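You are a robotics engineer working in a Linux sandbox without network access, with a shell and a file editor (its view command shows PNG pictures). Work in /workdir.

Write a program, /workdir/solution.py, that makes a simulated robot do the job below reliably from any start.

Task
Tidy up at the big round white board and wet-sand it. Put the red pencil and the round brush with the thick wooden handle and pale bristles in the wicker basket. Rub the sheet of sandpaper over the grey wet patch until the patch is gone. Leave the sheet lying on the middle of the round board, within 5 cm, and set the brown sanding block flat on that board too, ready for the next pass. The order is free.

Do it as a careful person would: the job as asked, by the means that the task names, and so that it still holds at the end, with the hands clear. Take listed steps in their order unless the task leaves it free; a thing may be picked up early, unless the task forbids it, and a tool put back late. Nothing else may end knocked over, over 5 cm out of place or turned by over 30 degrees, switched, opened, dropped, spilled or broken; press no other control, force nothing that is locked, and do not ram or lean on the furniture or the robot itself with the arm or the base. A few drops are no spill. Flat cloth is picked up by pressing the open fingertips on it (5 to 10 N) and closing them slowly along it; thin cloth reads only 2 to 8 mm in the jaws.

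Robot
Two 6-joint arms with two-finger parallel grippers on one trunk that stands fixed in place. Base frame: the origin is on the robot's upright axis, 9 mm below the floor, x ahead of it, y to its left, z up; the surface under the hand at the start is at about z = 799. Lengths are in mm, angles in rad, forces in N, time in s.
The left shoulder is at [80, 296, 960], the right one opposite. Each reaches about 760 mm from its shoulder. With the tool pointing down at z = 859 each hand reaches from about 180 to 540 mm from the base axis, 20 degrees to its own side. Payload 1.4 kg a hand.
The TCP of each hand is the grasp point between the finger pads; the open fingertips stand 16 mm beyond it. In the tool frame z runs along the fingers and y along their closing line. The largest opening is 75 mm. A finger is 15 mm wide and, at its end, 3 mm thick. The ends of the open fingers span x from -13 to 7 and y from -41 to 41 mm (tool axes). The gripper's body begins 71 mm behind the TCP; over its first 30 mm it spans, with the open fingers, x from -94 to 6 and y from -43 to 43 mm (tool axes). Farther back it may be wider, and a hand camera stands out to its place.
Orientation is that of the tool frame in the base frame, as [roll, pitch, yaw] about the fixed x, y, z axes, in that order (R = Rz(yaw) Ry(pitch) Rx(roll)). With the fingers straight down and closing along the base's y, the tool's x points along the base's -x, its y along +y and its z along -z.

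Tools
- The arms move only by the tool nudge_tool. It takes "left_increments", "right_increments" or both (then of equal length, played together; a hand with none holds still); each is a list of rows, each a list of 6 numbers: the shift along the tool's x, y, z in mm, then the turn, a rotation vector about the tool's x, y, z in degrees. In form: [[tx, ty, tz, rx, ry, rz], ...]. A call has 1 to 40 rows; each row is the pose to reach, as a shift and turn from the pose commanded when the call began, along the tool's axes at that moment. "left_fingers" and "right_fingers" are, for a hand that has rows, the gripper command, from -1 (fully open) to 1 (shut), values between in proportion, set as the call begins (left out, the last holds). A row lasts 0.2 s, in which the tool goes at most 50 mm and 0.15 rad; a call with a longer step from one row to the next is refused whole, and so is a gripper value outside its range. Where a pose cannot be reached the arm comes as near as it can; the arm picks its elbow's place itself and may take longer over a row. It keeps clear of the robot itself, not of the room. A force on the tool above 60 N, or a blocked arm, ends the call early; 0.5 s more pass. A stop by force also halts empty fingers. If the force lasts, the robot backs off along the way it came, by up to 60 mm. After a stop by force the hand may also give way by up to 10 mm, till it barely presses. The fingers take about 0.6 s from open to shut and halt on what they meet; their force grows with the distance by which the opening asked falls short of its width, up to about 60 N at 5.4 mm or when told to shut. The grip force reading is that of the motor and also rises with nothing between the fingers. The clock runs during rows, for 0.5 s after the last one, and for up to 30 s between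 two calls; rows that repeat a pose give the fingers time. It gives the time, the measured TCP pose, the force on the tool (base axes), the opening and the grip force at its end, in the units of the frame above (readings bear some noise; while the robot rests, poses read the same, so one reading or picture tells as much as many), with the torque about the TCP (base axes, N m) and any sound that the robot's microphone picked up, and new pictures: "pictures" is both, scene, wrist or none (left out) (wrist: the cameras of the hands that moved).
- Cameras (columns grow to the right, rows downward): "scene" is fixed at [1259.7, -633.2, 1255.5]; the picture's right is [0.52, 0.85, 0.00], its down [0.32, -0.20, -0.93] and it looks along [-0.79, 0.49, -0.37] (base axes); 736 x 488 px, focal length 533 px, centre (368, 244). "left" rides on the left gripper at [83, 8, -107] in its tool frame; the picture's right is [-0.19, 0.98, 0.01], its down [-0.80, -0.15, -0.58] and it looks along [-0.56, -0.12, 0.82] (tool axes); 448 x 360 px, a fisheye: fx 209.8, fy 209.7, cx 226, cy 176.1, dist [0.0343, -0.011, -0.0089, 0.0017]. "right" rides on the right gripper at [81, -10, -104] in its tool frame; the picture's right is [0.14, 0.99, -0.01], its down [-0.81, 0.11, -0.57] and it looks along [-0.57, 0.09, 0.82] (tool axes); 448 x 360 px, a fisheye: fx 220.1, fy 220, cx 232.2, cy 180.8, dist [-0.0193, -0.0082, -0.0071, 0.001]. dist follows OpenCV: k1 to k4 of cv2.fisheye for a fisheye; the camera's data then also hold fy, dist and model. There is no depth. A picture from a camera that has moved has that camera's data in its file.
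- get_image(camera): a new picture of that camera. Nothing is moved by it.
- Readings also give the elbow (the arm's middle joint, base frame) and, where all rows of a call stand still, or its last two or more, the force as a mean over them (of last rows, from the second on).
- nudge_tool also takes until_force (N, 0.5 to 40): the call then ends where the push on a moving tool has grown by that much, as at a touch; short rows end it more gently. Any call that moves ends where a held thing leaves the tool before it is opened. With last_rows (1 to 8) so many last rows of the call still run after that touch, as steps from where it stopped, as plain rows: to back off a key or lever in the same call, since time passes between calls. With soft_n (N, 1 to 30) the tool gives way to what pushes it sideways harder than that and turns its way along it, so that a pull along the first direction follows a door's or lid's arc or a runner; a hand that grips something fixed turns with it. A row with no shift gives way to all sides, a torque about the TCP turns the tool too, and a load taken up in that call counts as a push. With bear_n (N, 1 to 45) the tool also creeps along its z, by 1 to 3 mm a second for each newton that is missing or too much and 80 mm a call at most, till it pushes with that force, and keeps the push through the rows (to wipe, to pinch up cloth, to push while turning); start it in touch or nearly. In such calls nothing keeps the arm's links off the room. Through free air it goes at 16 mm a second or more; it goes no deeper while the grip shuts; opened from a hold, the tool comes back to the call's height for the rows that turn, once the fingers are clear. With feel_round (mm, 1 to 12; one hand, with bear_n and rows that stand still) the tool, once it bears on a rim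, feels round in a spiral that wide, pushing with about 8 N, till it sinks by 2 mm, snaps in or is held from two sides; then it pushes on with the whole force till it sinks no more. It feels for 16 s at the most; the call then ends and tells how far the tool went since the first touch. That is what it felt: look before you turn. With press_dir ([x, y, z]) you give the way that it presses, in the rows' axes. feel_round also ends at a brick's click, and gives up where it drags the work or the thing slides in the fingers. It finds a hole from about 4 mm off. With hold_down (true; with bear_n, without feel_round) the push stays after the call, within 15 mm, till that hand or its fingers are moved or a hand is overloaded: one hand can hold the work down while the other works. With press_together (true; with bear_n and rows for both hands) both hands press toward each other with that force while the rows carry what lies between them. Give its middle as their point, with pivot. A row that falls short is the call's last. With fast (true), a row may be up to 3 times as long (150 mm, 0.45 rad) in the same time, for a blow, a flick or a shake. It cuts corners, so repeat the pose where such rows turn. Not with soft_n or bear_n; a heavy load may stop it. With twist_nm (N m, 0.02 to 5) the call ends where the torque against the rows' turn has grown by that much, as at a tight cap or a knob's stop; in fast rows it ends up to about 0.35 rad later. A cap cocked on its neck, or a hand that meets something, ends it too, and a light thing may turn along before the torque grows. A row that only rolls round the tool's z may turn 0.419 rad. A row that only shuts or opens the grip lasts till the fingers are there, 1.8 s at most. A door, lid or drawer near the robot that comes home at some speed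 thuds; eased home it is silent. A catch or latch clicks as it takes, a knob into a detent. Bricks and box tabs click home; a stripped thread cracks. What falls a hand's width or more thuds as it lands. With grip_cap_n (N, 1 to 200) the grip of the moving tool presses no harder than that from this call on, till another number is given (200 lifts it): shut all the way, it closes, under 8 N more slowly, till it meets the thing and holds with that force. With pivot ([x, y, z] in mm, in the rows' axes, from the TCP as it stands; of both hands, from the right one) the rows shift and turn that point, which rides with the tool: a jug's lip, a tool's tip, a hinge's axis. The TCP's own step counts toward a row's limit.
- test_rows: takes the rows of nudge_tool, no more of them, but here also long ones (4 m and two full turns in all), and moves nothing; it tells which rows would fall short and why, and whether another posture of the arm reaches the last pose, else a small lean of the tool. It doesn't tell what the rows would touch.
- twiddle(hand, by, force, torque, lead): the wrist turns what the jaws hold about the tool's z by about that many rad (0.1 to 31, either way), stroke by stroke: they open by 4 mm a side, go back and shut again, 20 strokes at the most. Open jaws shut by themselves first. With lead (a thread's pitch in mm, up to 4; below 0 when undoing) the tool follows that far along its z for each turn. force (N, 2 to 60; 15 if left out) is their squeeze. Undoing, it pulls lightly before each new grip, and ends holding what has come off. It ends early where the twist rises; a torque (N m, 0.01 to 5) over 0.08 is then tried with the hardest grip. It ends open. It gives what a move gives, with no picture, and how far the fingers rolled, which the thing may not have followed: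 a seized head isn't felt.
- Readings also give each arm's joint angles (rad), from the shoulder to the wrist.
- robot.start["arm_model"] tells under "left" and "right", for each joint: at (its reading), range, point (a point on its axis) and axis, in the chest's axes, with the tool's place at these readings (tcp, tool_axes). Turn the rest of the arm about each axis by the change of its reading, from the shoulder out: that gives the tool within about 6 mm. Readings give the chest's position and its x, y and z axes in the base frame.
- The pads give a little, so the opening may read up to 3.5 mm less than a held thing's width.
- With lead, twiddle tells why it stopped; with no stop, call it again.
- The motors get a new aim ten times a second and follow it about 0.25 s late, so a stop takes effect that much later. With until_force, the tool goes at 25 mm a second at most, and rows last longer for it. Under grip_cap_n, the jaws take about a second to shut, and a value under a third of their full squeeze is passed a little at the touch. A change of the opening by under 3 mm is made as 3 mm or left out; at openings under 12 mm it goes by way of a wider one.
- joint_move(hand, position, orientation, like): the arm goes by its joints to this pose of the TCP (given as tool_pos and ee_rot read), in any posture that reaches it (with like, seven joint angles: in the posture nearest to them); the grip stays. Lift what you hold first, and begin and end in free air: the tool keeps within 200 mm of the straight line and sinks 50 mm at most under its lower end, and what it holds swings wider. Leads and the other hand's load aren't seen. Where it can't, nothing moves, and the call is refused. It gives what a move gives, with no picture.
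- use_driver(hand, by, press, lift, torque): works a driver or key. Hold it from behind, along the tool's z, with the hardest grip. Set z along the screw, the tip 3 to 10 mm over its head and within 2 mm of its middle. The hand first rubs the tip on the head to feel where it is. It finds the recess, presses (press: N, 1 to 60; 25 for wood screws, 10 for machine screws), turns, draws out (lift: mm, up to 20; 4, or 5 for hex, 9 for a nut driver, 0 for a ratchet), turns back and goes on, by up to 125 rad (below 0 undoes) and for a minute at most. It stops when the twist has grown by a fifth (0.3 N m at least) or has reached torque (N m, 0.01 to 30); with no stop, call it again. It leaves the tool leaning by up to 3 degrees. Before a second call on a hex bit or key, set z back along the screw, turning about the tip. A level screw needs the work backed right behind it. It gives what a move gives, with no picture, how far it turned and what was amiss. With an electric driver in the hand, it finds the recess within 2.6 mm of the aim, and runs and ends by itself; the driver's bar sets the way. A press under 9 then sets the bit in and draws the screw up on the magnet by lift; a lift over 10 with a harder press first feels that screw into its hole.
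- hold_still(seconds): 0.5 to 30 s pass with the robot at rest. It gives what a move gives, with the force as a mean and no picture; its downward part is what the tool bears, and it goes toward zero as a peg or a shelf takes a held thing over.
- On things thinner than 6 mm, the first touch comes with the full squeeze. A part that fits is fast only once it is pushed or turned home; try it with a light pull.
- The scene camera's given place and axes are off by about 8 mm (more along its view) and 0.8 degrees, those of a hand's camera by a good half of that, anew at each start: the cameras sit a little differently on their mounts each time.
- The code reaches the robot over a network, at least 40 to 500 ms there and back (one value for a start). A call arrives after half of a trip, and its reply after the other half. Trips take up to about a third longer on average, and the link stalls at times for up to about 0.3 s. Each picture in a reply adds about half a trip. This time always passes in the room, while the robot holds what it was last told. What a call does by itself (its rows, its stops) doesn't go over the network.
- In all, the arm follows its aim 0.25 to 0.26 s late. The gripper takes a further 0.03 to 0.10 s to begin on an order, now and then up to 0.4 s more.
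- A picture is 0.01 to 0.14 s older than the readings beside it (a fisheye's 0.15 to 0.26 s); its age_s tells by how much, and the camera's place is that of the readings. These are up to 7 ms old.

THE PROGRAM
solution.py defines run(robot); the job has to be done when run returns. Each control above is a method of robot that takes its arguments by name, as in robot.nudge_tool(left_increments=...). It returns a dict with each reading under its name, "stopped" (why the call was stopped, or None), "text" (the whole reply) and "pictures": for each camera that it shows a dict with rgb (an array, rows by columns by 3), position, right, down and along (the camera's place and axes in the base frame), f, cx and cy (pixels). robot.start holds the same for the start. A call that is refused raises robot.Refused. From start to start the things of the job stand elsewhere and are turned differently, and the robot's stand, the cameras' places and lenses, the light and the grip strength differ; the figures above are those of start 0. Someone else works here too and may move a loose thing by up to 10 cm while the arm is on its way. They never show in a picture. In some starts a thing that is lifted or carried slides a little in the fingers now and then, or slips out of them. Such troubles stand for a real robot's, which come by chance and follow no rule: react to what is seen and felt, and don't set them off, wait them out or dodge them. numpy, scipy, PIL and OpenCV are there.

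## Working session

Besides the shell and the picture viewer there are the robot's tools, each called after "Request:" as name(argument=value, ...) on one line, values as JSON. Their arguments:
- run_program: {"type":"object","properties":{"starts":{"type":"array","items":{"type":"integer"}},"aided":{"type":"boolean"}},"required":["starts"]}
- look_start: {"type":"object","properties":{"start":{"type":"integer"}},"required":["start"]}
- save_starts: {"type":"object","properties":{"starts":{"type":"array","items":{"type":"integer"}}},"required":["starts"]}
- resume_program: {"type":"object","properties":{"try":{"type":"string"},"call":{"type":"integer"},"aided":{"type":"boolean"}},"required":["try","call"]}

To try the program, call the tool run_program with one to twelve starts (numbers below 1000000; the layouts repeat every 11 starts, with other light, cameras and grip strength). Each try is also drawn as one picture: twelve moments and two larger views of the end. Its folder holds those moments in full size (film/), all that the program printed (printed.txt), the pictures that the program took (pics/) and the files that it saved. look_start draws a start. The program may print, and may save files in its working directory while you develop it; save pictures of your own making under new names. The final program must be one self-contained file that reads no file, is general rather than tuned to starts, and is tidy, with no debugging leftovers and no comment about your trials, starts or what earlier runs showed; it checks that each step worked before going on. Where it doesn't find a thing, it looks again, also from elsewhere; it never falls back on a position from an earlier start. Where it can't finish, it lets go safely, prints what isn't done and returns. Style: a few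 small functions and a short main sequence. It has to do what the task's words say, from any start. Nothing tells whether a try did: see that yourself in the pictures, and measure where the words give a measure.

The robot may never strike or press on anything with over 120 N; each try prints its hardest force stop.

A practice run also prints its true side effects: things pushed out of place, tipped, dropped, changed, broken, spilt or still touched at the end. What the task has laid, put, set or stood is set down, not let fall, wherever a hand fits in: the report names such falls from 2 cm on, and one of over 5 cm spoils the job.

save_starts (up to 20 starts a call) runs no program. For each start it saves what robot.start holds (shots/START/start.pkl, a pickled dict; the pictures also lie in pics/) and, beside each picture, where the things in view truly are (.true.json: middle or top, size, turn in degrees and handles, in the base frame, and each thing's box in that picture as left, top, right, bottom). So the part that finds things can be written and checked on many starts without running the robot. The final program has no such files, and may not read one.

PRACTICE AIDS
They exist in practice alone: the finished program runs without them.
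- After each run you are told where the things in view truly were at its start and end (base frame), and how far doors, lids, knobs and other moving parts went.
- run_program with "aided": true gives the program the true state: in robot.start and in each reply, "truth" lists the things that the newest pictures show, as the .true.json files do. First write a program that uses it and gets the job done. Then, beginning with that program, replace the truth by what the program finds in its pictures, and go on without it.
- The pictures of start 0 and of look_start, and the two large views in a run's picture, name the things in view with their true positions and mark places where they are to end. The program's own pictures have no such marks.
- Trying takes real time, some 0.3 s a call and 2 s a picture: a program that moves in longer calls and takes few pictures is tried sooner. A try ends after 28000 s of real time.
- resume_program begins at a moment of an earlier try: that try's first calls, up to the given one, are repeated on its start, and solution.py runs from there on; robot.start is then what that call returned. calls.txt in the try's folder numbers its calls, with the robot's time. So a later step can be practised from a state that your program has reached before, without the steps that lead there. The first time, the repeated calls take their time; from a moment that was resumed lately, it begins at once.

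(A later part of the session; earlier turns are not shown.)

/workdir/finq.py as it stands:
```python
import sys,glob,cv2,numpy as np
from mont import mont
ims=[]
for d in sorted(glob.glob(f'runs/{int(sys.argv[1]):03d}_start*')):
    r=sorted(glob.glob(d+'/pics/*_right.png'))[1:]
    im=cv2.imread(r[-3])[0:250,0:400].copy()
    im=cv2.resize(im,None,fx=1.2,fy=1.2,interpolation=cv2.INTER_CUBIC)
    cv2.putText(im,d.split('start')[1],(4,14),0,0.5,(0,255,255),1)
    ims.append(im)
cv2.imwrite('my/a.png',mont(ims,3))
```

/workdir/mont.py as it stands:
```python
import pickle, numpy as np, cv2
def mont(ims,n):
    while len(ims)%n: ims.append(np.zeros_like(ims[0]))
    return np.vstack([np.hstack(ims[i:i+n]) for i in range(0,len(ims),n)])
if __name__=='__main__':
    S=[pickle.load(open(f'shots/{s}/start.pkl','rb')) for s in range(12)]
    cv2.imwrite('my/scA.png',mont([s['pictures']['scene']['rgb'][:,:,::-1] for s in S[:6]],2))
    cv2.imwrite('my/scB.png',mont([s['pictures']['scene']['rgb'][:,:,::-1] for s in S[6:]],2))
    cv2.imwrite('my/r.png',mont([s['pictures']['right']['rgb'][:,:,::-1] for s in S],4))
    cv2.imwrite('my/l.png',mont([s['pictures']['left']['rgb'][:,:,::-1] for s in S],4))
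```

View /workdir/my/a.png

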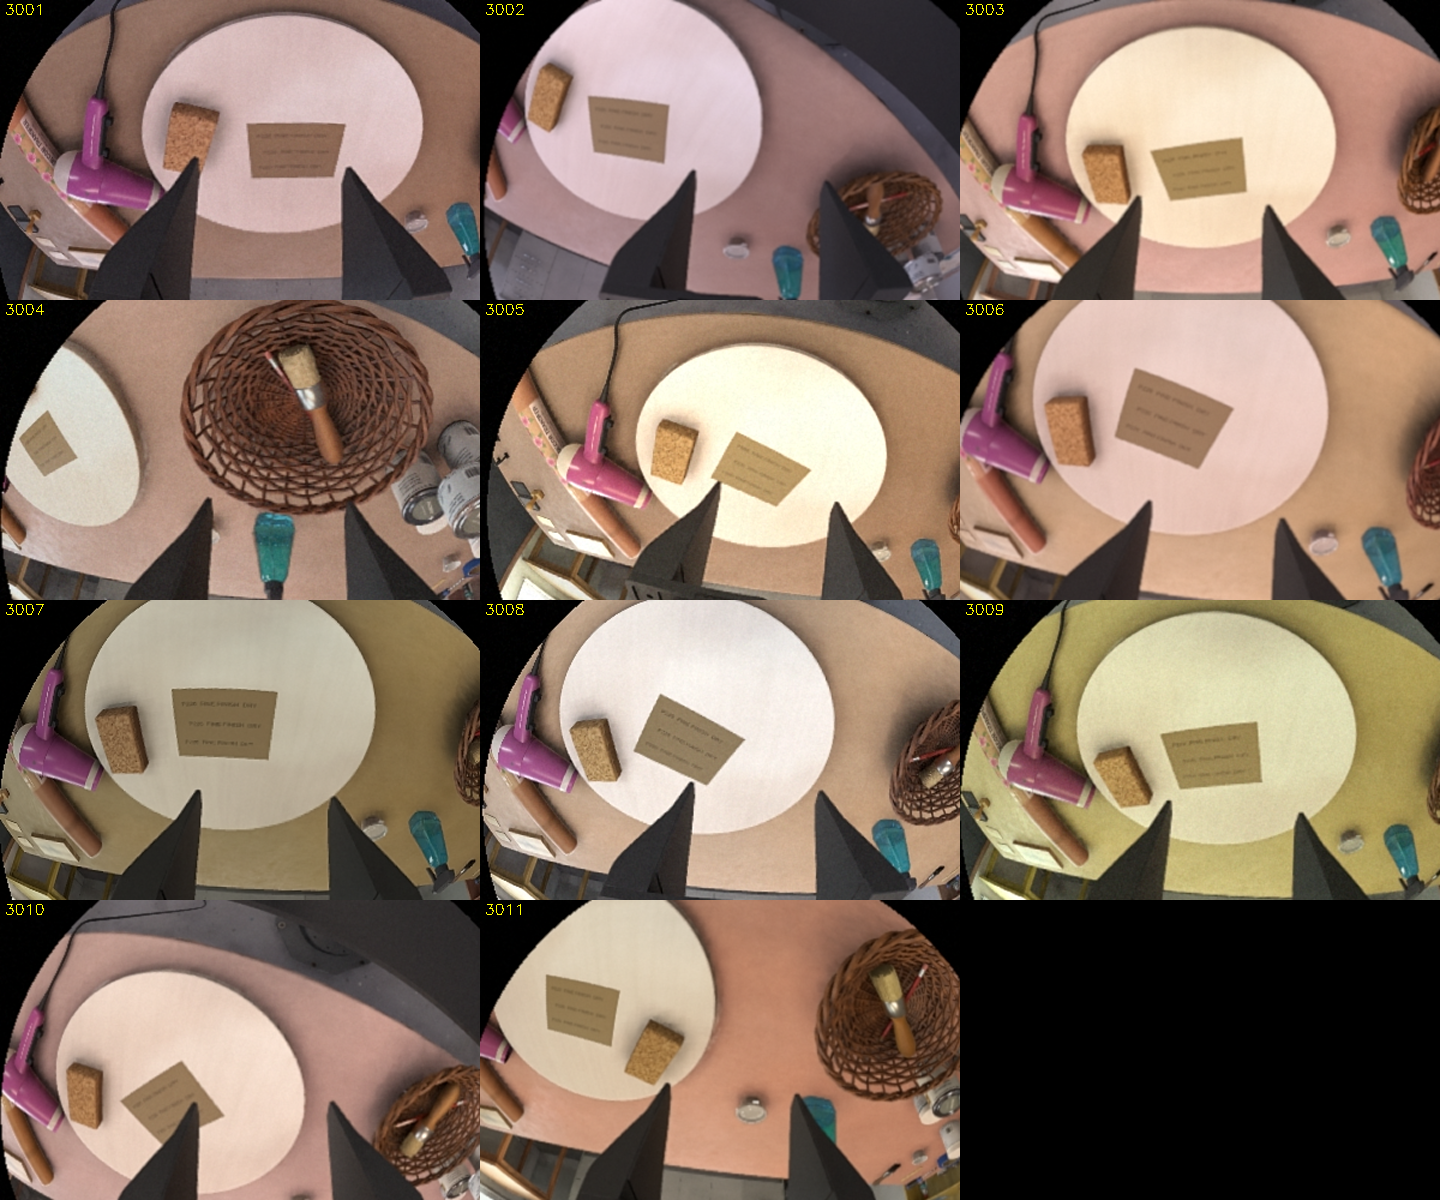

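View /workdir/runs/043_start3002/film.png

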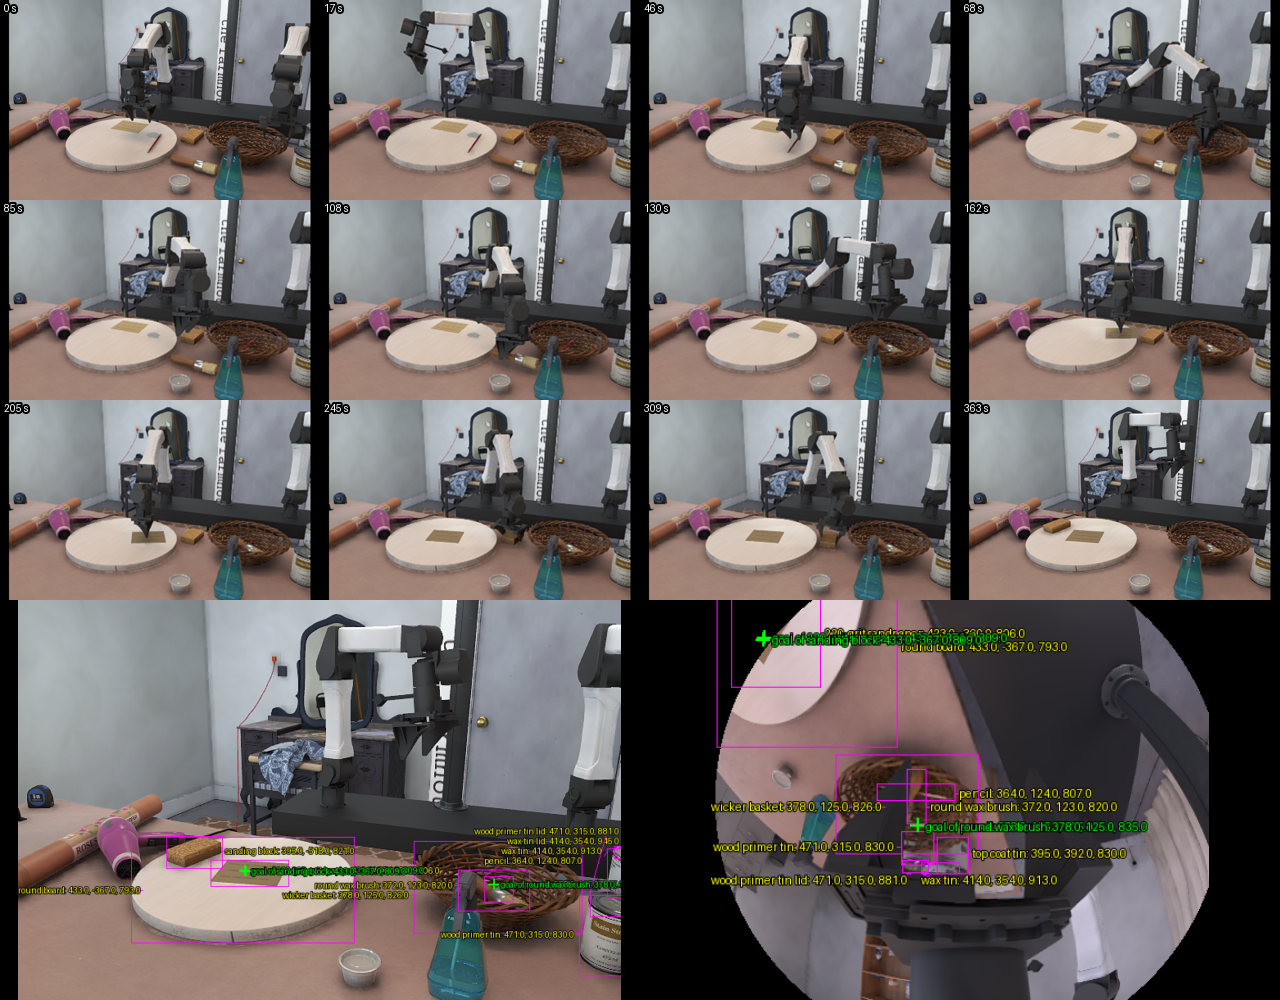

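Request:
run_program(starts=[4101,4102,4103,4104,4105,4106,4107,4108,4109,4110,4111])

```text
start 4101: the program ran to its end; ended at 306 s after 180 calls; force stops 0; side effects: none; picture: runs/044_start4101/film.png
truly, at the start (base frame, mm): pencil middle [553.0, -103.0, 822.0], turned -176.0 degrees; wicker basket middle [414.0, 211.0, 839.0], turned 95.0 degrees; round wax brush middle [612.0, 98.0, 812.0], turned 79.0 degrees; 220-grit sandpaper middle [458.0, -290.0, 819.0], its own corners [[526.0, -350.0, 819.0], [503.0, -212.0, 819.0], [389.0, -231.0, 819.0], [413.0, -369.0, 819.0]], 100% lying open; round board middle [566.0, -245.0, 806.0], turned 96.0 degrees; sanding block middle [359.0, 1.0, 808.0], turned -160.0 degrees; wood primer tin lid middle [471.0, 431.0, 894.0], turned 54.0 degrees; wood primer tin middle [471.0, 431.0, 843.0], turned 54.0 degrees; wax tin middle [407.0, 459.0, 926.0], turned 88.0 degrees; spray bottle middle [685.0, 245.0, 870.0], turned 96.0 degrees; wax tin lid middle [407.0, 459.0, 958.0], turned 88.0 degrees; spray head middle [695.0, 246.0, 956.0], turned 96.0 degrees; top coat tin middle [381.0, 492.0, 843.0], turned 76.0 degrees; teal paint jar lid middle [531.0, 526.0, 850.0], turned 139.0 degrees; spray trigger middle [720.0, 248.0, 937.0], turned to -0.0 degrees (shut 0.0, open 18.0); dryer heat switch middle [501.0, -525.0, 813.0], slid to 14.0 (shut 0.0, open 14.0)
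truly, at the end (base frame, mm): pencil middle [413.0, 209.0, 821.0], turned -60.0 degrees; wicker basket middle [413.0, 210.0, 839.0], turned 95.0 degrees; round wax brush middle [409.0, 204.0, 837.0], turned 147.0 degrees; 220-grit sandpaper middle [552.0, -240.0, 819.0], its own corners [[594.0, -320.0, 819.0], [623.0, -183.0, 819.0], [510.0, -159.0, 819.0], [481.0, -296.0, 819.0]], 100% lying open; round board middle [566.0, -245.0, 806.0], turned 96.0 degrees; sanding block middle [563.0, -391.0, 833.0], turned 179.0 degrees; wax tin lid middle [407.0, 459.0, 958.0], turned 88.0 degrees; wax tin middle [407.0, 459.0, 926.0], turned 88.0 degrees; top coat tin lid middle [381.0, 492.0, 894.0], turned 76.0 degrees; wood primer tin lid middle [471.0, 431.0, 894.0], turned 54.0 degrees; top coat tin middle [381.0, 492.0, 843.0], turned 76.0 degrees; wood primer tin middle [471.0, 431.0, 843.0], turned 54.0 degrees; dark wax jar lid middle [432.0, 592.0, 861.0], turned -76.0 degrees; dark wax jar middle [432.0, 592.0, 829.0], turned -76.0 degrees; teal paint jar lid middle [531.0, 526.0, 850.0], turned 139.0 degrees; white paint jar lid middle [547.0, 721.0, 881.0], turned 121.0 degrees
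truly, parts that move: spray trigger turns from 0 (shut) to 18 (open) degrees: -0 at the start, -0 to -0 on the way, -0 at the end; dryer heat switch slides from 0 (shut) to 14 (open) mm: 14 at the start, 14 to 14 on the way, 14 at the end; dryer speed switch slides from 0 (shut) to 14 (open) mm: 0 at the start, 0 to 0 on the way, 0 at the end
Done: put the pencil in the basket
Done: put the round brush in the basket
Done: sand the wet patch away
Done: leave the sheet on the middle of the board
Done: set the sanding block on the board

start 4102: the program ran to its end; ended at 311 s after 183 calls; force stops 0; side effects: none; picture: runs/044_start4102/film.png
truly, at the start (base frame, mm): pencil middle [445.0, -217.0, 810.0], turned 4.0 degrees; wicker basket middle [382.0, 117.0, 826.0], turned 6.0 degrees; round wax brush middle [532.0, -43.0, 799.0], turned 78.0 degrees; 220-grit sandpaper middle [318.0, -390.0, 806.0], its own corners [[374.0, -462.0, 806.0], [377.0, -322.0, 806.0], [262.0, -319.0, 806.0], [259.0, -459.0, 806.0]], 100% lying open; round board middle [433.0, -367.0, 793.0], turned 84.0 degrees; sanding block middle [297.0, -97.0, 796.0], turned 168.0 degrees; wood primer tin lid middle [471.0, 315.0, 881.0], turned 42.0 degrees; wax tin middle [414.0, 354.0, 913.0], turned 76.0 degrees; wood primer tin middle [471.0, 315.0, 830.0], turned 42.0 degrees; wax tin lid middle [414.0, 354.0, 945.0], turned 76.0 degrees; top coat tin lid middle [395.0, 392.0, 881.0], turned 64.0 degrees; top coat tin middle [395.0, 392.0, 830.0], turned 64.0 degrees; teal paint jar lid middle [549.0, 364.0, 837.0], turned 61.0 degrees; teal paint jar middle [549.0, 364.0, 811.0], turned 61.0 degrees; dark wax jar lid middle [442.0, 483.0, 852.0], turned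 -109.0 degrees; spray bottle middle [646.0, 90.0, 857.0], turned 84.0 degrees
truly, at the end (base frame, mm): pencil middle [371.0, 111.0, 805.0], turned 154.0 degrees; wicker basket middle [365.0, 118.0, 826.0], turned 2.0 degrees; round wax brush middle [365.0, 117.0, 819.0], turned 26.0 degrees; 220-grit sandpaper middle [431.0, -363.0, 806.0], its own corners [[500.0, -421.0, 806.0], [475.0, -283.0, 806.0], [362.0, -304.0, 806.0], [387.0, -442.0, 806.0]], 100% lying open; round board middle [433.0, -367.0, 793.0], turned 84.0 degrees; sanding block middle [393.0, -511.0, 821.0], turned 165.0 degrees; wax tin lid middle [414.0, 354.0, 945.0], turned 76.0 degrees; wax tin middle [414.0, 354.0, 913.0], turned 76.0 degrees; top coat tin lid middle [395.0, 392.0, 881.0], turned 64.0 degrees; top coat tin middle [395.0, 392.0, 830.0], turned 64.0 degrees; dark wax jar lid middle [442.0, 483.0, 852.0], turned -109.0 degrees; wood primer tin lid middle [471.0, 315.0, 881.0], turned 42.0 degrees; dark wax jar middle [442.0, 483.0, 819.0], turned -109.0 degrees; wood primer tin middle [471.0, 315.0, 830.0], turned 42.0 degrees; teal paint jar lid middle [549.0, 364.0, 837.0], turned 61.0 degrees; teal paint jar middle [549.0, 364.0, 811.0], turned 61.0 degrees
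truly, parts that move: dryer heat switch slides from 0 (shut) to 14 (open) mm: 14 at the start, 14 to 14 on the way, 14 at the end; dryer speed switch slides from 0 (shut) to 14 (open) mm: 0 at the start, 0 to 0 on the way, 0 at the end; spray trigger turns from 0 (shut) to 18 (open) degrees: -0 at the start, -0 to -0 on the way, -0 at the end
Done: put the pencil in the basket
Done: put the round brush in the basket
Done: sand the wet patch away
Done: leave the sheet on the middle of the board
Done: set the sanding block on the board

start 4103: the program ran to its end; ended at 288 s after 181 calls; force stops 0; side effects: none; picture: runs/044_start4103/film.png
truly, at the start (base frame, mm): pencil middle [544.0, -111.0, 828.0], turned 9.0 degrees; wicker basket middle [392.0, 159.0, 845.0], turned 98.0 degrees; round wax brush middle [556.0, 47.0, 818.0], turned -92.0 degrees; 220-grit sandpaper middle [426.0, -341.0, 825.0], its own corners [[494.0, -402.0, 824.0], [472.0, -263.0, 824.0], [358.0, -281.0, 824.0], [380.0, -420.0, 824.0]], 100% lying open; round board middle [535.0, -298.0, 811.0], turned 95.0 degrees; sanding block middle [352.0, -46.0, 814.0], turned -160.0 degrees; wood primer tin lid middle [449.0, 380.0, 899.0], turned 53.0 degrees; wood primer tin middle [449.0, 380.0, 848.0], turned 53.0 degrees; wax tin middle [385.0, 408.0, 931.0], turned 87.0 degrees; wax tin lid middle [385.0, 408.0, 964.0], turned 87.0 degrees; top coat tin middle [360.0, 442.0, 848.0], turned 75.0 degrees; spray bottle middle [661.0, 190.0, 875.0], turned 95.0 degrees; teal paint jar lid middle [518.0, 478.0, 855.0], turned 108.0 degrees; spray head middle [670.0, 191.0, 962.0], turned 95.0 degrees; dryer heat switch middle [466.0, -576.0, 819.0], slid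 to 14.0 (shut 0.0, open 14.0); teal paint jar middle [518.0, 478.0, 829.0], turned 108.0 degrees
truly, at the end (base frame, mm): pencil middle [379.0, 161.0, 828.0], turned -28.0 degrees; wicker basket middle [381.0, 164.0, 845.0], turned 98.0 degrees; round wax brush middle [386.0, 160.0, 842.0], turned 39.0 degrees; 220-grit sandpaper middle [522.0, -291.0, 824.0], its own corners [[600.0, -338.0, 824.0], [554.0, -206.0, 824.0], [445.0, -243.0, 824.0], [491.0, -376.0, 824.0]], 100% lying open; round board middle [535.0, -298.0, 811.0], turned 95.0 degrees; sanding block middle [534.0, -446.0, 839.0], turned -180.0 degrees; wax tin lid middle [385.0, 408.0, 964.0], turned 87.0 degrees; wax tin middle [385.0, 408.0, 931.0], turned 87.0 degrees; top coat tin lid middle [360.0, 442.0, 899.0], turned 75.0 degrees; dark wax jar lid middle [351.0, 544.0, 874.0], turned -104.0 degrees; wood primer tin lid middle [449.0, 380.0, 899.0], turned 53.0 degrees; top coat tin middle [360.0, 442.0, 848.0], turned 75.0 degrees; dark wax jar middle [351.0, 544.0, 839.0], turned -104.0 degrees; wood primer tin middle [449.0, 380.0, 848.0], turned 53.0 degrees; teal paint jar lid middle [518.0, 478.0, 855.0], turned 108.0 degrees; spray head middle [670.0, 191.0, 962.0], turned 95.0 degrees
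truly, parts that move: dryer heat switch slides from 0 (shut) to 14 (open) mm: 14 at the start, 14 to 14 on the way, 14 at the end; spray trigger turns from 0 (shut) to 18 (open) degrees: -0 at the start, -0 to -0 on the way, -0 at the end; dryer speed switch slides from 0 (shut) to 14 (open) mm: 0 at the start, 0 to 0 on the way, 0 at the end
Done: put the pencil in the basket
Done: put the round brush in the basket
Done: sand the wet patch away
Done: leave the sheet on the middle of the board
Done: set the sanding block on the board

start 4104: the program ran to its end; ended at 324 s after 196 calls; force stops 0; side effects: none; picture: runs/044_start4104/film.png
truly, at the start (base frame, mm): pencil middle [495.0, -595.0, 822.0], turned -2.0 degrees; wicker basket middle [423.0, -253.0, 839.0], turned 89.0 degrees; round wax brush middle [523.0, -451.0, 812.0], turned 164.0 degrees; 220-grit sandpaper middle [361.0, -761.0, 819.0], its own corners [[416.0, -832.0, 819.0], [421.0, -693.0, 819.0], [306.0, -689.0, 819.0], [301.0, -829.0, 819.0]], 100% lying open; round board middle [476.0, -738.0, 806.0], turned 84.0 degrees; sanding block middle [336.0, -444.0, 808.0], turned -179.0 degrees; cotton rag middle [466.0, 418.0, 794.0], its own corners [[579.0, 295.0, 794.0], [588.0, 520.0, 796.0], [367.0, 532.0, 794.0], [358.0, 307.0, 794.0]], 100% lying open; dark wax jar lid middle [483.0, 124.0, 861.0], turned -125.0 degrees; dark wax jar middle [483.0, 124.0, 829.0], turned -125.0 degrees; white paint jar lid middle [643.0, 221.0, 881.0], turned 55.0 degrees; white paint jar middle [643.0, 221.0, 839.0], turned 55.0 degrees; top coat tin lid middle [442.0, 22.0, 893.0], turned 64.0 degrees; top coat tin middle [442.0, 22.0, 843.0], turned 64.0 degrees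; rinse pot middle [672.0, 424.0, 847.0], turned 84.0 degrees; wax tin middle [460.0, -16.0, 925.0], turned 76.0 degrees; wax tin lid middle [460.0, -16.0, 958.0], turned 76.0 degrees
truly, at the end (base frame, mm): pencil middle [448.0, -268.0, 823.0], turned 26.0 degrees; wicker basket middle [423.0, -253.0, 839.0], turned 89.0 degrees; round wax brush middle [431.0, -244.0, 829.0], turned -145.0 degrees; 220-grit sandpaper middle [462.0, -719.0, 819.0], its own corners [[521.0, -788.0, 819.0], [518.0, -648.0, 819.0], [403.0, -649.0, 819.0], [406.0, -789.0, 819.0]], 100% lying open; round board middle [476.0, -738.0, 806.0], turned 84.0 degrees; sanding block middle [313.0, -746.0, 833.0], turned 91.0 degrees; wax tin lid middle [460.0, -16.0, 958.0], turned 76.0 degrees; wax tin middle [460.0, -16.0, 925.0], turned 76.0 degrees; top coat tin lid middle [442.0, 22.0, 893.0], turned 64.0 degrees; wood primer tin lid middle [518.0, -56.0, 893.0], turned 42.0 degrees; top coat tin middle [442.0, 22.0, 843.0], turned 64.0 degrees; wood primer tin middle [518.0, -56.0, 843.0], turned 42.0 degrees; cotton rag middle [466.0, 418.0, 794.0], its own corners [[579.0, 295.0, 794.0], [588.0, 520.0, 796.0], [367.0, 532.0, 794.0], [358.0, 307.0, 794.0]], 100% lying open; dark wax jar lid middle [483.0, 124.0, 861.0], turned -125.0 degrees; dark wax jar middle [483.0, 124.0, 829.0], turned -125.0 degrees; teal paint jar lid middle [595.0, 21.0, 850.0], turned 83.0 degrees
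truly, parts that move: spray trigger turns from 0 (shut) to 18 (open) degrees: -0 at the start, -0 to -0 on the way, -0 at the end; dryer heat switch slides from 0 (shut) to 14 (open) mm: 14 at the start, 14 to 14 on the way, 14 at the end; dryer speed switch slides from 0 (shut) to 14 (open) mm: 0 at the start, 0 to 0 on the way, 0 at the end
Done: put the pencil in the basket
Done: put the round brush in the basket
Done: sand the wet patch away
Done: leave the sheet on the middle of the board
Done: set the sanding block on the board

start 4105: the program ran to its end; ended at 341 s after 191 calls; force stops 0; side effects: none; picture: runs/044_start4105/film.png
truly, at the start (base frame, mm): pencil middle [537.0, -139.0, 824.0], turned -161.0 degrees; wicker basket middle [406.0, 170.0, 841.0], turned 103.0 degrees; round wax brush middle [604.0, 22.0, 814.0], turned 84.0 degrees; 220-grit sandpaper middle [433.0, -354.0, 821.0], its own corners [[500.0, -416.0, 820.0], [481.0, -277.0, 820.0], [367.0, -292.0, 820.0], [386.0, -431.0, 820.0]], 100% lying open; round board middle [543.0, -313.0, 807.0], turned 94.0 degrees; sanding block middle [366.0, -49.0, 810.0], turned 177.0 degrees; wood primer tin lid middle [473.0, 367.0, 895.0], turned 52.0 degrees; wood primer tin middle [473.0, 367.0, 844.0], turned 52.0 degrees; wax tin middle [410.0, 397.0, 927.0], turned 86.0 degrees; wax tin lid middle [410.0, 397.0, 960.0], turned 86.0 degrees; top coat tin lid middle [386.0, 431.0, 895.0], turned 74.0 degrees; top coat tin middle [386.0, 431.0, 844.0], turned 74.0 degrees; teal paint jar lid middle [540.0, 461.0, 851.0], turned 130.0 degrees; teal paint jar middle [540.0, 461.0, 825.0], turned 130.0 degrees; spray bottle middle [681.0, 173.0, 871.0],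 turned 94.0 degrees; dryer heat switch middle [468.0, -589.0, 815.0], slid to 14.0 (shut 0.0, open 14.0)
truly, at the end (base frame, mm): pencil middle [395.0, 178.0, 820.0], turned 129.0 degrees; wicker basket middle [403.0, 171.0, 841.0], turned 102.0 degrees; round wax brush middle [397.0, 178.0, 835.0], turned 16.0 degrees; 220-grit sandpaper middle [542.0, -310.0, 820.0], its own corners [[619.0, -358.0, 820.0], [574.0, -225.0, 820.0], [465.0, -262.0, 820.0], [510.0, -395.0, 820.0]], 100% lying open; round board middle [544.0, -313.0, 807.0], turned 94.0 degrees; sanding block middle [438.0, -420.0, 835.0], turned 135.0 degrees; wax tin lid middle [410.0, 397.0, 960.0], turned 86.0 degrees; wax tin middle [410.0, 397.0, 927.0], turned 86.0 degrees; top coat tin lid middle [386.0, 431.0, 895.0], turned 74.0 degrees; top coat tin middle [386.0, 431.0, 844.0], turned 74.0 degrees; wood primer tin lid middle [473.0, 367.0, 895.0], turned 52.0 degrees; dark wax jar lid middle [471.0, 534.0, 863.0], turned -96.0 degrees; wood primer tin middle [473.0, 367.0, 844.0], turned 52.0 degrees; dark wax jar middle [471.0, 534.0, 831.0], turned -96.0 degrees; teal paint jar lid middle [540.0, 461.0, 851.0], turned 130.0 degrees; teal paint jar middle [540.0, 461.0, 825.0], turned 130.0 degrees
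truly, parts that move: dryer heat switch slides from 0 (shut) to 14 (open) mm: 14 at the start, 14 to 14 on the way, 14 at the end; spray trigger turns from 0 (shut) to 18 (open) degrees: -0 at the start, -0 to -0 on the way, -0 at the end; dryer speed switch slides from 0 (shut) to 14 (open) mm: 0 at the start, 0 to 0 on the way, 0 at the end
Done: put the pencil in the basket
Done: put the round brush in the basket
Done: sand the wet patch away
Done: leave the sheet on the middle of the board
Done: set the sanding block on the board

start 4106: the program ran to its end; ended at 322 s after 173 calls; force stops 0; side effects: none; picture: runs/044_start4106/film.png
truly, at the start (base frame, mm): pencil middle [463.0, -210.0, 822.0], turned -11.0 degrees; wicker basket middle [349.0, 119.0, 838.0], turned 80.0 degrees; round wax brush middle [545.0, -28.0, 811.0], turned -89.0 degrees; 220-grit sandpaper middle [341.0, -403.0, 818.0], its own corners [[402.0, -470.0, 818.0], [394.0, -330.0, 818.0], [279.0, -337.0, 818.0], [287.0, -477.0, 818.0]], 100% lying open; round board middle [453.0, -370.0, 805.0], turned 89.0 degrees; sanding block middle [269.0, -95.0, 808.0], turned -1.0 degrees; wood primer tin lid middle [433.0, 313.0, 893.0], turned 47.0 degrees; teal paint jar lid middle [500.0, 370.0, 849.0], turned 84.0 degrees; wood primer tin middle [433.0, 313.0, 842.0], turned 47.0 degrees; teal paint jar middle [500.0, 370.0, 823.0], turned 84.0 degrees; wax tin middle [372.0, 347.0, 925.0], turned 81.0 degrees; wax tin lid middle [372.0, 347.0, 958.0], turned 81.0 degrees; top coat tin middle [350.0, 383.0, 842.0], turned 69.0 degrees; dark wax jar lid middle [428.0, 496.0, 861.0], turned -97.0 degrees; dark wax jar middle [428.0, 496.0, 829.0], turned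 -97.0 degrees; spray bottle middle [626.0, 104.0, 869.0], turned 89.0 degrees
truly, at the end (base frame, mm): pencil middle [351.0, 125.0, 822.0], turned -46.0 degrees; wicker basket middle [348.0, 121.0, 838.0], turned 81.0 degrees; round wax brush middle [347.0, 120.0, 837.0], turned 165.0 degrees; 220-grit sandpaper middle [435.0, -363.0, 818.0], its own corners [[503.0, -423.0, 818.0], [480.0, -285.0, 818.0], [367.0, -303.0, 818.0], [389.0, -442.0, 818.0]], 100% lying open; round board middle [453.0, -370.0, 805.0], turned 89.0 degrees; sanding block middle [452.0, -519.0, 833.0], turned -1.0 degrees; wax tin lid middle [372.0, 347.0, 958.0], turned 81.0 degrees; top coat tin lid middle [350.0, 383.0, 893.0], turned 69.0 degrees; wax tin middle [372.0, 347.0, 925.0], turned 81.0 degrees; top coat tin middle [350.0, 383.0, 842.0], turned 69.0 degrees; dark wax jar lid middle [428.0, 496.0, 861.0], turned -97.0 degrees; wood primer tin lid middle [433.0, 313.0, 893.0], turned 47.0 degrees; dark wax jar middle [428.0, 496.0, 829.0], turned -97.0 degrees; wood primer tin middle [433.0, 313.0, 842.0], turned 47.0 degrees; teal paint jar lid middle [500.0, 370.0, 849.0], turned 84.0 degrees; teal paint jar middle [500.0, 370.0, 823.0], turned 84.0 degrees
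truly, parts that move: spray trigger turns from 0 (shut) to 18 (open) degrees: -0 at the start, -0 to -0 on the way, -0 at the end; dryer heat switch slides from 0 (shut) to 14 (open) mm: 14 at the start, 14 to 14 on the way, 14 at the end; dryer speed switch slides from 0 (shut) to 14 (open) mm: 0 at the start, 0 to 0 on the way, 0 at the end
Done: put the pencil in the basket
Done: put the round brush in the basket
Done: sand the wet patch away
Done: leave the sheet on the middle of the board
Done: set the sanding block on the board

start 4107: the program ran to its end; ended at 299 s after 175 calls; force stops 0; side effects: none; picture: runs/044_start4107/film.png
truly, at the start (base frame, mm): pencil middle [511.0, -191.0, 823.0], turned 156.0 degrees; wicker basket middle [367.0, 125.0, 840.0], turned 87.0 degrees; round wax brush middle [565.0, -26.0, 813.0], turned 79.0 degrees; 220-grit sandpaper middle [363.0, -387.0, 820.0], its own corners [[424.0, -454.0, 819.0], [417.0, -314.0, 819.0], [302.0, -320.0, 819.0], [309.0, -459.0, 819.0]], 100% lying open; round board middle [476.0, -355.0, 806.0], turned 89.0 degrees; sanding block middle [323.0, -84.0, 809.0], turned 175.0 degrees; wax tin middle [404.0, 363.0, 926.0], turned 81.0 degrees; wax tin lid middle [403.0, 363.0, 959.0], turned 81.0 degrees; top coat tin lid middle [382.0, 400.0, 894.0], turned 69.0 degrees; top coat tin middle [382.0, 400.0, 843.0], turned 69.0 degrees; wood primer tin lid middle [464.0, 328.0, 894.0], turned 47.0 degrees; wood primer tin middle [464.0, 328.0, 843.0], turned 47.0 degrees; teal paint jar lid middle [559.0, 418.0, 850.0], turned 71.0 degrees; dark wax jar lid middle [480.0, 505.0, 861.0], turned -162.0 degrees; teal paint jar middle [559.0, 418.0, 824.0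], turned 71.0 degrees; dryer heat switch middle [377.0, -624.0, 814.0], slid to 14.0 (shut 0.0, open 14.0)
truly, at the end (base frame, mm): pencil middle [368.0, 133.0, 820.0], turned -22.0 degrees; wicker basket middle [354.0, 130.0, 840.0], turned 85.0 degrees; round wax brush middle [351.0, 125.0, 833.0], turned -39.0 degrees; 220-grit sandpaper middle [462.0, -350.0, 819.0], its own corners [[495.0, -434.0, 819.0], [538.0, -301.0, 819.0], [429.0, -265.0, 819.0], [385.0, -398.0, 819.0]], 100% lying open; round board middle [476.0, -355.0, 806.0], turned 89.0 degrees; sanding block middle [473.0, -502.0, 834.0], turned 179.0 degrees; wax tin lid middle [403.0, 363.0, 959.0], turned 81.0 degrees; wax tin middle [404.0, 363.0, 926.0], turned 81.0 degrees; top coat tin lid middle [382.0, 400.0, 894.0], turned 69.0 degrees; top coat tin middle [382.0, 400.0, 843.0], turned 69.0 degrees; wood primer tin lid middle [464.0, 328.0, 894.0], turned 47.0 degrees; dark wax jar lid middle [480.0, 505.0, 861.0], turned -162.0 degrees; wood primer tin middle [464.0, 328.0, 843.0], turned 47.0 degrees; dark wax jar middle [480.0, 505.0, 830.0], turned -162.0 degrees; teal paint jar lid middle [559.0, 418.0, 850.0], turned 71.0 degrees; teal paint jar middle [559.0, 418.0, 824.0], turned 71.0 degrees
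truly, parts that move: dryer heat switch slides from 0 (shut) to 14 (open) mm: 14 at the start, 14 to 14 on the way, 14 at the end; dryer speed switch slides from 0 (shut) to 14 (open) mm: 0 at the start, 0 to 0 on the way, 0 at the end; spray trigger turns from 0 (shut) to 18 (open) degrees: -0 at the start, -0 to -0 on the way, -0 at the end
Done: put the pencil in the basket
Done: put the round brush in the basket
Done: sand the wet patch away
Done: leave the sheet on the middle of the board
Done: set the sanding block on the board

start 4108: the program ran to its end; ended at 310 s after 186 calls; force stops 0; side effects: none; picture: runs/044_start4108/film.png
truly, at the start (base frame, mm): pencil middle [522.0, -239.0, 828.0], turned -146.0 degrees; wicker basket middle [427.0, 73.0, 845.0], turned 96.0 degrees; round wax brush middle [609.0, -40.0, 818.0], turned 79.0 degrees; 220-grit sandpaper middle [381.0, -415.0, 825.0], its own corners [[439.0, -484.0, 825.0], [439.0, -344.0, 825.0], [324.0, -345.0, 825.0], [324.0, -485.0, 825.0]], 100% lying open; round board middle [496.0, -388.0, 812.0], turned 86.0 degrees; sanding block middle [350.0, -110.0, 814.0], turned 166.0 degrees; top coat tin middle [435.0, 370.0, 849.0], turned 66.0 degrees; wax tin middle [455.0, 333.0, 931.0], turned 78.0 degrees; wax tin lid middle [455.0, 333.0, 964.0], turned 78.0 degrees; wood primer tin lid middle [514.0, 295.0, 899.0], turned 44.0 degrees; wood primer tin middle [514.0, 295.0, 849.0], turned 44.0 degrees; dark wax jar lid middle [495.0, 476.0, 864.0], turned -91.0 degrees; dark wax jar middle [495.0, 476.0, 834.0], turned -91.0 degrees; teal paint jar lid middle [602.0, 407.0, 856.0], turned 103.0 degrees; teal paint jar middle [602.0, 407.0, 830.0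], turned 103.0 degrees; dryer heat switch middle [385.0, -653.0, 819.0], slid to 14.0 (shut 0.0, open 14.0)
truly, at the end (base frame, mm): pencil middle [425.0, 78.0, 827.0], turned -60.0 degrees; wicker basket middle [424.0, 80.0, 845.0], turned 94.0 degrees; round wax brush middle [442.0, 67.0, 841.0], turned 87.0 degrees; 220-grit sandpaper middle [485.0, -386.0, 825.0], its own corners [[537.0, -460.0, 825.0], [547.0, -320.0, 825.0], [433.0, -312.0, 825.0], [423.0, -452.0, 825.0]], 100% lying open; round board middle [496.0, -388.0, 812.0], turned 86.0 degrees; sanding block middle [458.0, -533.0, 839.0], turned 164.0 degrees; wax tin lid middle [455.0, 333.0, 964.0], turned 78.0 degrees; top coat tin lid middle [435.0, 370.0, 899.0], turned 66.0 degrees; wax tin middle [455.0, 333.0, 931.0], turned 78.0 degrees; top coat tin middle [435.0, 370.0, 849.0], turned 66.0 degrees; dark wax jar lid middle [495.0, 476.0, 864.0], turned -91.0 degrees; wood primer tin lid middle [514.0, 295.0, 899.0], turned 44.0 degrees; dark wax jar middle [495.0, 476.0, 834.0], turned -91.0 degrees; wood primer tin middle [514.0, 295.0, 849.0], turned 44.0 degrees; teal paint jar lid middle [602.0, 407.0, 856.0], turned 103.0 degrees; teal paint jar middle [602.0, 407.0, 830.0], turned 103.0 degrees
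truly, parts that move: dryer heat switch slides from 0 (shut) to 14 (open) mm: 14 at the start, 14 to 14 on the way, 14 at the end; dryer speed switch slides from 0 (shut) to 14 (open) mm: 0 at the start, 0 to 0 on the way, 0 at the end; spray trigger turns from 0 (shut) to 18 (open) degrees: -0 at the start, -0 to -0 on the way, -0 at the end
Done: put the pencil in the basket
Done: put the round brush in the basket
Done: sand the wet patch away
Done: leave the sheet on the middle of the board
Done: set the sanding block on the board

start 4109: the program ran to its end; ended at 295 s after 172 calls; force stops 0; side effects: none; picture: runs/044_start4109/film.png
truly, at the start (base frame, mm): pencil middle [514.0, -154.0, 819.0], turned 26.0 degrees; wicker basket middle [392.0, 181.0, 835.0], turned 89.0 degrees; round wax brush middle [581.0, 44.0, 808.0], turned 103.0 degrees; 220-grit sandpaper middle [402.0, -355.0, 815.0], its own corners [[465.0, -420.0, 815.0], [453.0, -280.0, 815.0], [338.0, -290.0, 815.0], [350.0, -429.0, 815.0]], 100% lying open; round board middle [513.0, -319.0, 802.0], turned 91.0 degrees; sanding block middle [305.0, -33.0, 805.0], turned 21.0 degrees; wood primer tin lid middle [478.0, 363.0, 890.0], turned 49.0 degrees; wood primer tin middle [478.0, 363.0, 839.0], turned 49.0 degrees; wax tin middle [416.0, 396.0, 922.0], turned 83.0 degrees; wax tin lid middle [416.0, 396.0, 954.0], turned 83.0 degrees; top coat tin lid middle [394.0, 432.0, 890.0], turned 71.0 degrees; top coat tin middle [394.0, 432.0, 839.0], turned 71.0 degrees; spray bottle middle [675.0, 158.0, 866.0], turned 91.0 degrees; dryer heat switch middle [424.0, -592.0, 809.0], slid to 14.0 (shut 0.0, open 14.0); spray head middle [684.0, 158.0, 953.0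], turned 91.0 degrees; teal paint jar lid middle [549.0, 498.0, 846.0], turned 140.0 degrees
truly, at the end (base frame, mm): pencil middle [393.0, 180.0, 818.0], turned 140.0 degrees; wicker basket middle [392.0, 181.0, 835.0], turned 89.0 degrees; round wax brush middle [407.0, 177.0, 832.0], turned 101.0 degrees; 220-grit sandpaper middle [501.0, -319.0, 815.0], its own corners [[580.0, -364.0, 815.0], [529.0, -233.0, 815.0], [422.0, -274.0, 815.0], [472.0, -405.0, 815.0]], 100% lying open; round board middle [513.0, -319.0, 802.0], turned 91.0 degrees; sanding block middle [552.0, -464.0, 830.0], turned 14.0 degrees; wax tin lid middle [416.0, 396.0, 954.0], turned 83.0 degrees; wax tin middle [416.0, 396.0, 922.0], turned 83.0 degrees; top coat tin lid middle [394.0, 432.0, 890.0], turned 71.0 degrees; top coat tin middle [394.0, 432.0, 839.0], turned 71.0 degrees; dark wax jar lid middle [431.0, 525.0, 862.0], turned -136.0 degrees; wood primer tin lid middle [478.0, 363.0, 890.0], turned 49.0 degrees; dark wax jar middle [431.0, 525.0, 828.0], turned -136.0 degrees; wood primer tin middle [478.0, 363.0, 839.0], turned 49.0 degrees; teal paint jar lid middle [549.0, 498.0, 846.0], turned 140.0 degrees; spray head middle [684.0, 158.0, 953.0], turned 91.0 degrees
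truly, parts that move: dryer heat switch slides from 0 (shut) to 14 (open) mm: 14 at the start, 14 to 14 on the way, 14 at the end; spray trigger turns from 0 (shut) to 18 (open) degrees: -0 at the start, -0 to -0 on the way, -0 at the end; dryer speed switch slides from 0 (shut) to 14 (open) mm: 0 at the start, 0 to 0 on the way, 0 at the end
Done: put the pencil in the basket
Done: put the round brush in the basket
Done: sand the wet patch away
Done: leave the sheet on the middle of the board
Done: set the sanding block on the board

start 4110: the program ran to its end; ended at 337 s after 181 calls; force stops 0; side effects: none; picture: runs/044_start4110/film.png
truly, at the start (base frame, mm): pencil middle [504.0, -128.0, 825.0], turned 24.0 degrees; wicker basket middle [348.0, 150.0, 842.0], turned -12.0 degrees; round wax brush middle [572.0, 26.0, 815.0], turned -97.0 degrees; 220-grit sandpaper middle [387.0, -343.0, 822.0], its own corners [[452.0, -407.0, 822.0], [437.0, -268.0, 822.0], [323.0, -280.0, 822.0], [337.0, -419.0, 822.0]], 100% lying open; round board middle [499.0, -306.0, 809.0], turned 92.0 degrees; sanding block middle [329.0, -52.0, 812.0], turned -173.0 degrees; wood primer tin lid middle [450.0, 376.0, 897.0], turned 50.0 degrees; wood primer tin middle [450.0, 376.0, 846.0], turned 50.0 degrees; wax tin middle [388.0, 408.0, 929.0], turned 84.0 degrees; wax tin lid middle [388.0, 408.0, 961.0], turned 84.0 degrees; top coat tin lid middle [365.0, 443.0, 897.0], turned 72.0 degrees; top coat tin middle [365.0, 443.0, 846.0], turned 72.0 degrees; spray bottle middle [651.0, 175.0, 873.0], turned 92.0 degrees; teal paint jar lid middle [530.0, 509.0, 853.0], turned 81.0 degrees; teal paint jar middle [530.0, 509.0, 827.0], turned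 81.0 degrees; spray head middle [660.0, 175.0, 960.0], turned 92.0 degrees
truly, at the end (base frame, mm): pencil middle [337.0, 160.0, 820.0], turned -36.0 degrees; wicker basket middle [343.0, 153.0, 842.0], turned -11.0 degrees; round wax brush middle [340.0, 154.0, 836.0], turned 21.0 degrees; 220-grit sandpaper middle [475.0, -307.0, 822.0], its own corners [[551.0, -357.0, 822.0], [509.0, -223.0, 822.0], [400.0, -258.0, 822.0], [442.0, -391.0, 822.0]], 100% lying open; round board middle [499.0, -306.0, 809.0], turned 92.0 degrees; sanding block middle [534.0, -449.0, 837.0], turned -166.0 degrees; wax tin lid middle [388.0, 408.0, 961.0], turned 84.0 degrees; wax tin middle [388.0, 408.0, 929.0], turned 84.0 degrees; top coat tin lid middle [365.0, 443.0, 897.0], turned 72.0 degrees; dark wax jar lid middle [354.0, 536.0, 864.0], turned -126.0 degrees; wood primer tin lid middle [450.0, 376.0, 897.0], turned 50.0 degrees; top coat tin middle [365.0, 443.0, 846.0], turned 72.0 degrees; dark wax jar middle [354.0, 536.0, 832.0], turned -126.0 degrees; wood primer tin middle [450.0, 376.0, 846.0], turned 50.0 degrees; teal paint jar lid middle [530.0, 509.0, 853.0], turned 81.0 degrees; teal paint jar middle [530.0, 509.0, 827.0], turned 81.0 degrees
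truly, parts that move: spray trigger turns from 0 (shut) to 18 (open) degrees: -0 at the start, -0 to -0 on the way, -0 at the end; dryer heat switch slides from 0 (shut) to 14 (open) mm: 14 at the start, 14 to 14 on the way, 14 at the end; dryer speed switch slides from 0 (shut) to 14 (open) mm: 0 at the start, 0 to 0 on the way, 0 at the end
Done: put the pencil in the basket
Done: put the round brush in the basket
Done: sand the wet patch away
Done: leave the sheet on the middle of the board
Done: set the sanding block on the board

start 4111: the program ran to its end; ended at 316 s after 174 calls; force stops 0; side effects: none; picture: runs/044_start4111/film.png
truly, at the start (base frame, mm): pencil middle [459.0, -381.0, 818.0], turned -23.0 degrees; wicker basket middle [378.0, -51.0, 835.0], turned 79.0 degrees; round wax brush middle [566.0, -247.0, 808.0], turned 89.0 degrees; 220-grit sandpaper middle [336.0, -577.0, 815.0], its own corners [[393.0, -647.0, 814.0], [394.0, -507.0, 814.0], [279.0, -507.0, 814.0], [278.0, -647.0, 814.0]], 100% lying open; round board middle [451.0, -551.0, 801.0], turned 86.0 degrees; sanding block middle [319.0, -255.0, 804.0], turned 172.0 degrees; dark wax jar lid middle [481.0, 320.0, 863.0], turned -93.0 degrees; top coat tin lid middle [395.0, 207.0, 889.0], turned 66.0 degrees; dark wax jar middle [481.0, 320.0, 828.0], turned -93.0 degrees; top coat tin middle [395.0, 207.0, 838.0], turned 66.0 degrees; wax tin middle [415.0, 170.0, 921.0], turned 78.0 degrees; wax tin lid middle [415.0, 170.0, 954.0], turned 78.0 degrees; wood primer tin lid middle [473.0, 131.0, 889.0], turned 44.0 degrees; wood primer tin middle [473.0, 131.0, 838.0], turned 44.0 degrees; teal paint jar lid middle [548.0, 179.0, 845.0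], turned 92.0 degrees; teal paint jar middle [548.0, 179.0, 819.0], turned 92.0 degrees
truly, at the end (base frame, mm): pencil middle [377.0, -39.0, 819.0], turned 7.0 degrees; wicker basket middle [373.0, -51.0, 835.0], turned 79.0 degrees; round wax brush middle [376.0, -60.0, 828.0], turned -174.0 degrees; 220-grit sandpaper middle [436.0, -542.0, 814.0], its own corners [[489.0, -615.0, 814.0], [497.0, -476.0, 814.0], [382.0, -469.0, 814.0], [374.0, -609.0, 814.0]], 100% lying open; round board middle [451.0, -551.0, 801.0], turned 86.0 degrees; sanding block middle [531.0, -420.0, 829.0], turned 150.0 degrees; wax tin lid middle [415.0, 170.0, 954.0], turned 78.0 degrees; dark wax jar lid middle [481.0, 320.0, 863.0], turned -93.0 degrees; top coat tin lid middle [395.0, 207.0, 889.0], turned 66.0 degrees; wax tin middle [415.0, 170.0, 921.0], turned 78.0 degrees; wood primer tin lid middle [473.0, 131.0, 889.0], turned 44.0 degrees; dark wax jar middle [481.0, 320.0, 828.0], turned -93.0 degrees; top coat tin middle [395.0, 207.0, 838.0], turned 66.0 degrees; wood primer tin middle [473.0, 131.0, 838.0], turned 44.0 degrees; cotton rag middle [408.0, 604.0, 790.0], its own corners [[525.0, 484.0, 790.0], [527.0, 709.0, 792.0], [306.0, 715.0, 790.0], [303.0, 490.0, 790.0]], 100% lying open; spray head middle [662.0, -90.0, 952.0], turned 86.0 degrees
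truly, parts that move: dryer heat switch slides from 0 (shut) to 14 (open) mm: 14 at the start, 14 to 14 on the way, 14 at the end; dryer speed switch slides from 0 (shut) to 14 (open) mm: 0 at the start, 0 to 0 on the way, 0 at the end; spray trigger turns from 0 (shut) to 18 (open) degrees: -0 at the start, -0 to -0 on the way, -0 at the end
Done: put the pencil in the basket
Done: put the round brush in the basket
Done: sand the wet patch away
Done: leave the sheet on the middle of the board
Done: set the sanding block on the board
```

```bash
cd /workdir && python3 finq.py 44 && for d in runs/043_* runs/044_*; do cmp solution.py $d/solution.py; done; python3 - <<'E'
import numpy as np
sheet=[(552,-240),(431,-363),(522,-291),(462,-719),(542,-310),(435,-363),(462,-350),(485,-386),(501,-319),(475,-307),(436,-542),
(550,-234),(423,-360),(531,-292),(464,-727),(530,-309),(432,-365),(458,-349),(491,-385),(505,-316),(481,-299),(447,-549)]
board=[(566,-245),(433,-367),(535,-298),(476,-738),(543,-313),(453,-370),(476,-355),(496,-388),(513,-319),(499,-306),(451,-551)]*2
b0=[(414,211),(382,117),(392,159),(423,-253),(406,170),(349,119),(367,125),(427,73),(392,181),(348,150),(378,-51)]*2
b1=[(413,210),(365,118),(381,164),(423,-253),(403,171),(348,121),(354,130),(424,80),(392,181),(343,153),(373,-51),
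(408,216),(378,125),(379,152),(417,-256),(403,174),(349,119),(360,135),(434,68),(394,182),(342,144),(375,-54)]
n=lambda a,b:np.linalg.norm(np.subtract(a,b),axis=1).round()
print('sheet',n(sheet,board),n(sheet,board).max());print('basket',n(b0,b1),n(b0,b1).max())
E
```

```text
sheet [15.  4. 15. 24.  3. 19. 15. 11. 12. 24. 17. 19. 12.  7. 16. 14. 22. 19.
  6.  9. 19.  4.] 24.0
basket [ 1. 17. 12.  0.  3.  2. 14.  8.  0.  6.  5.  8.  9. 15.  7.  5.  0. 12.
  9.  2.  8.  4.] 17.0
```

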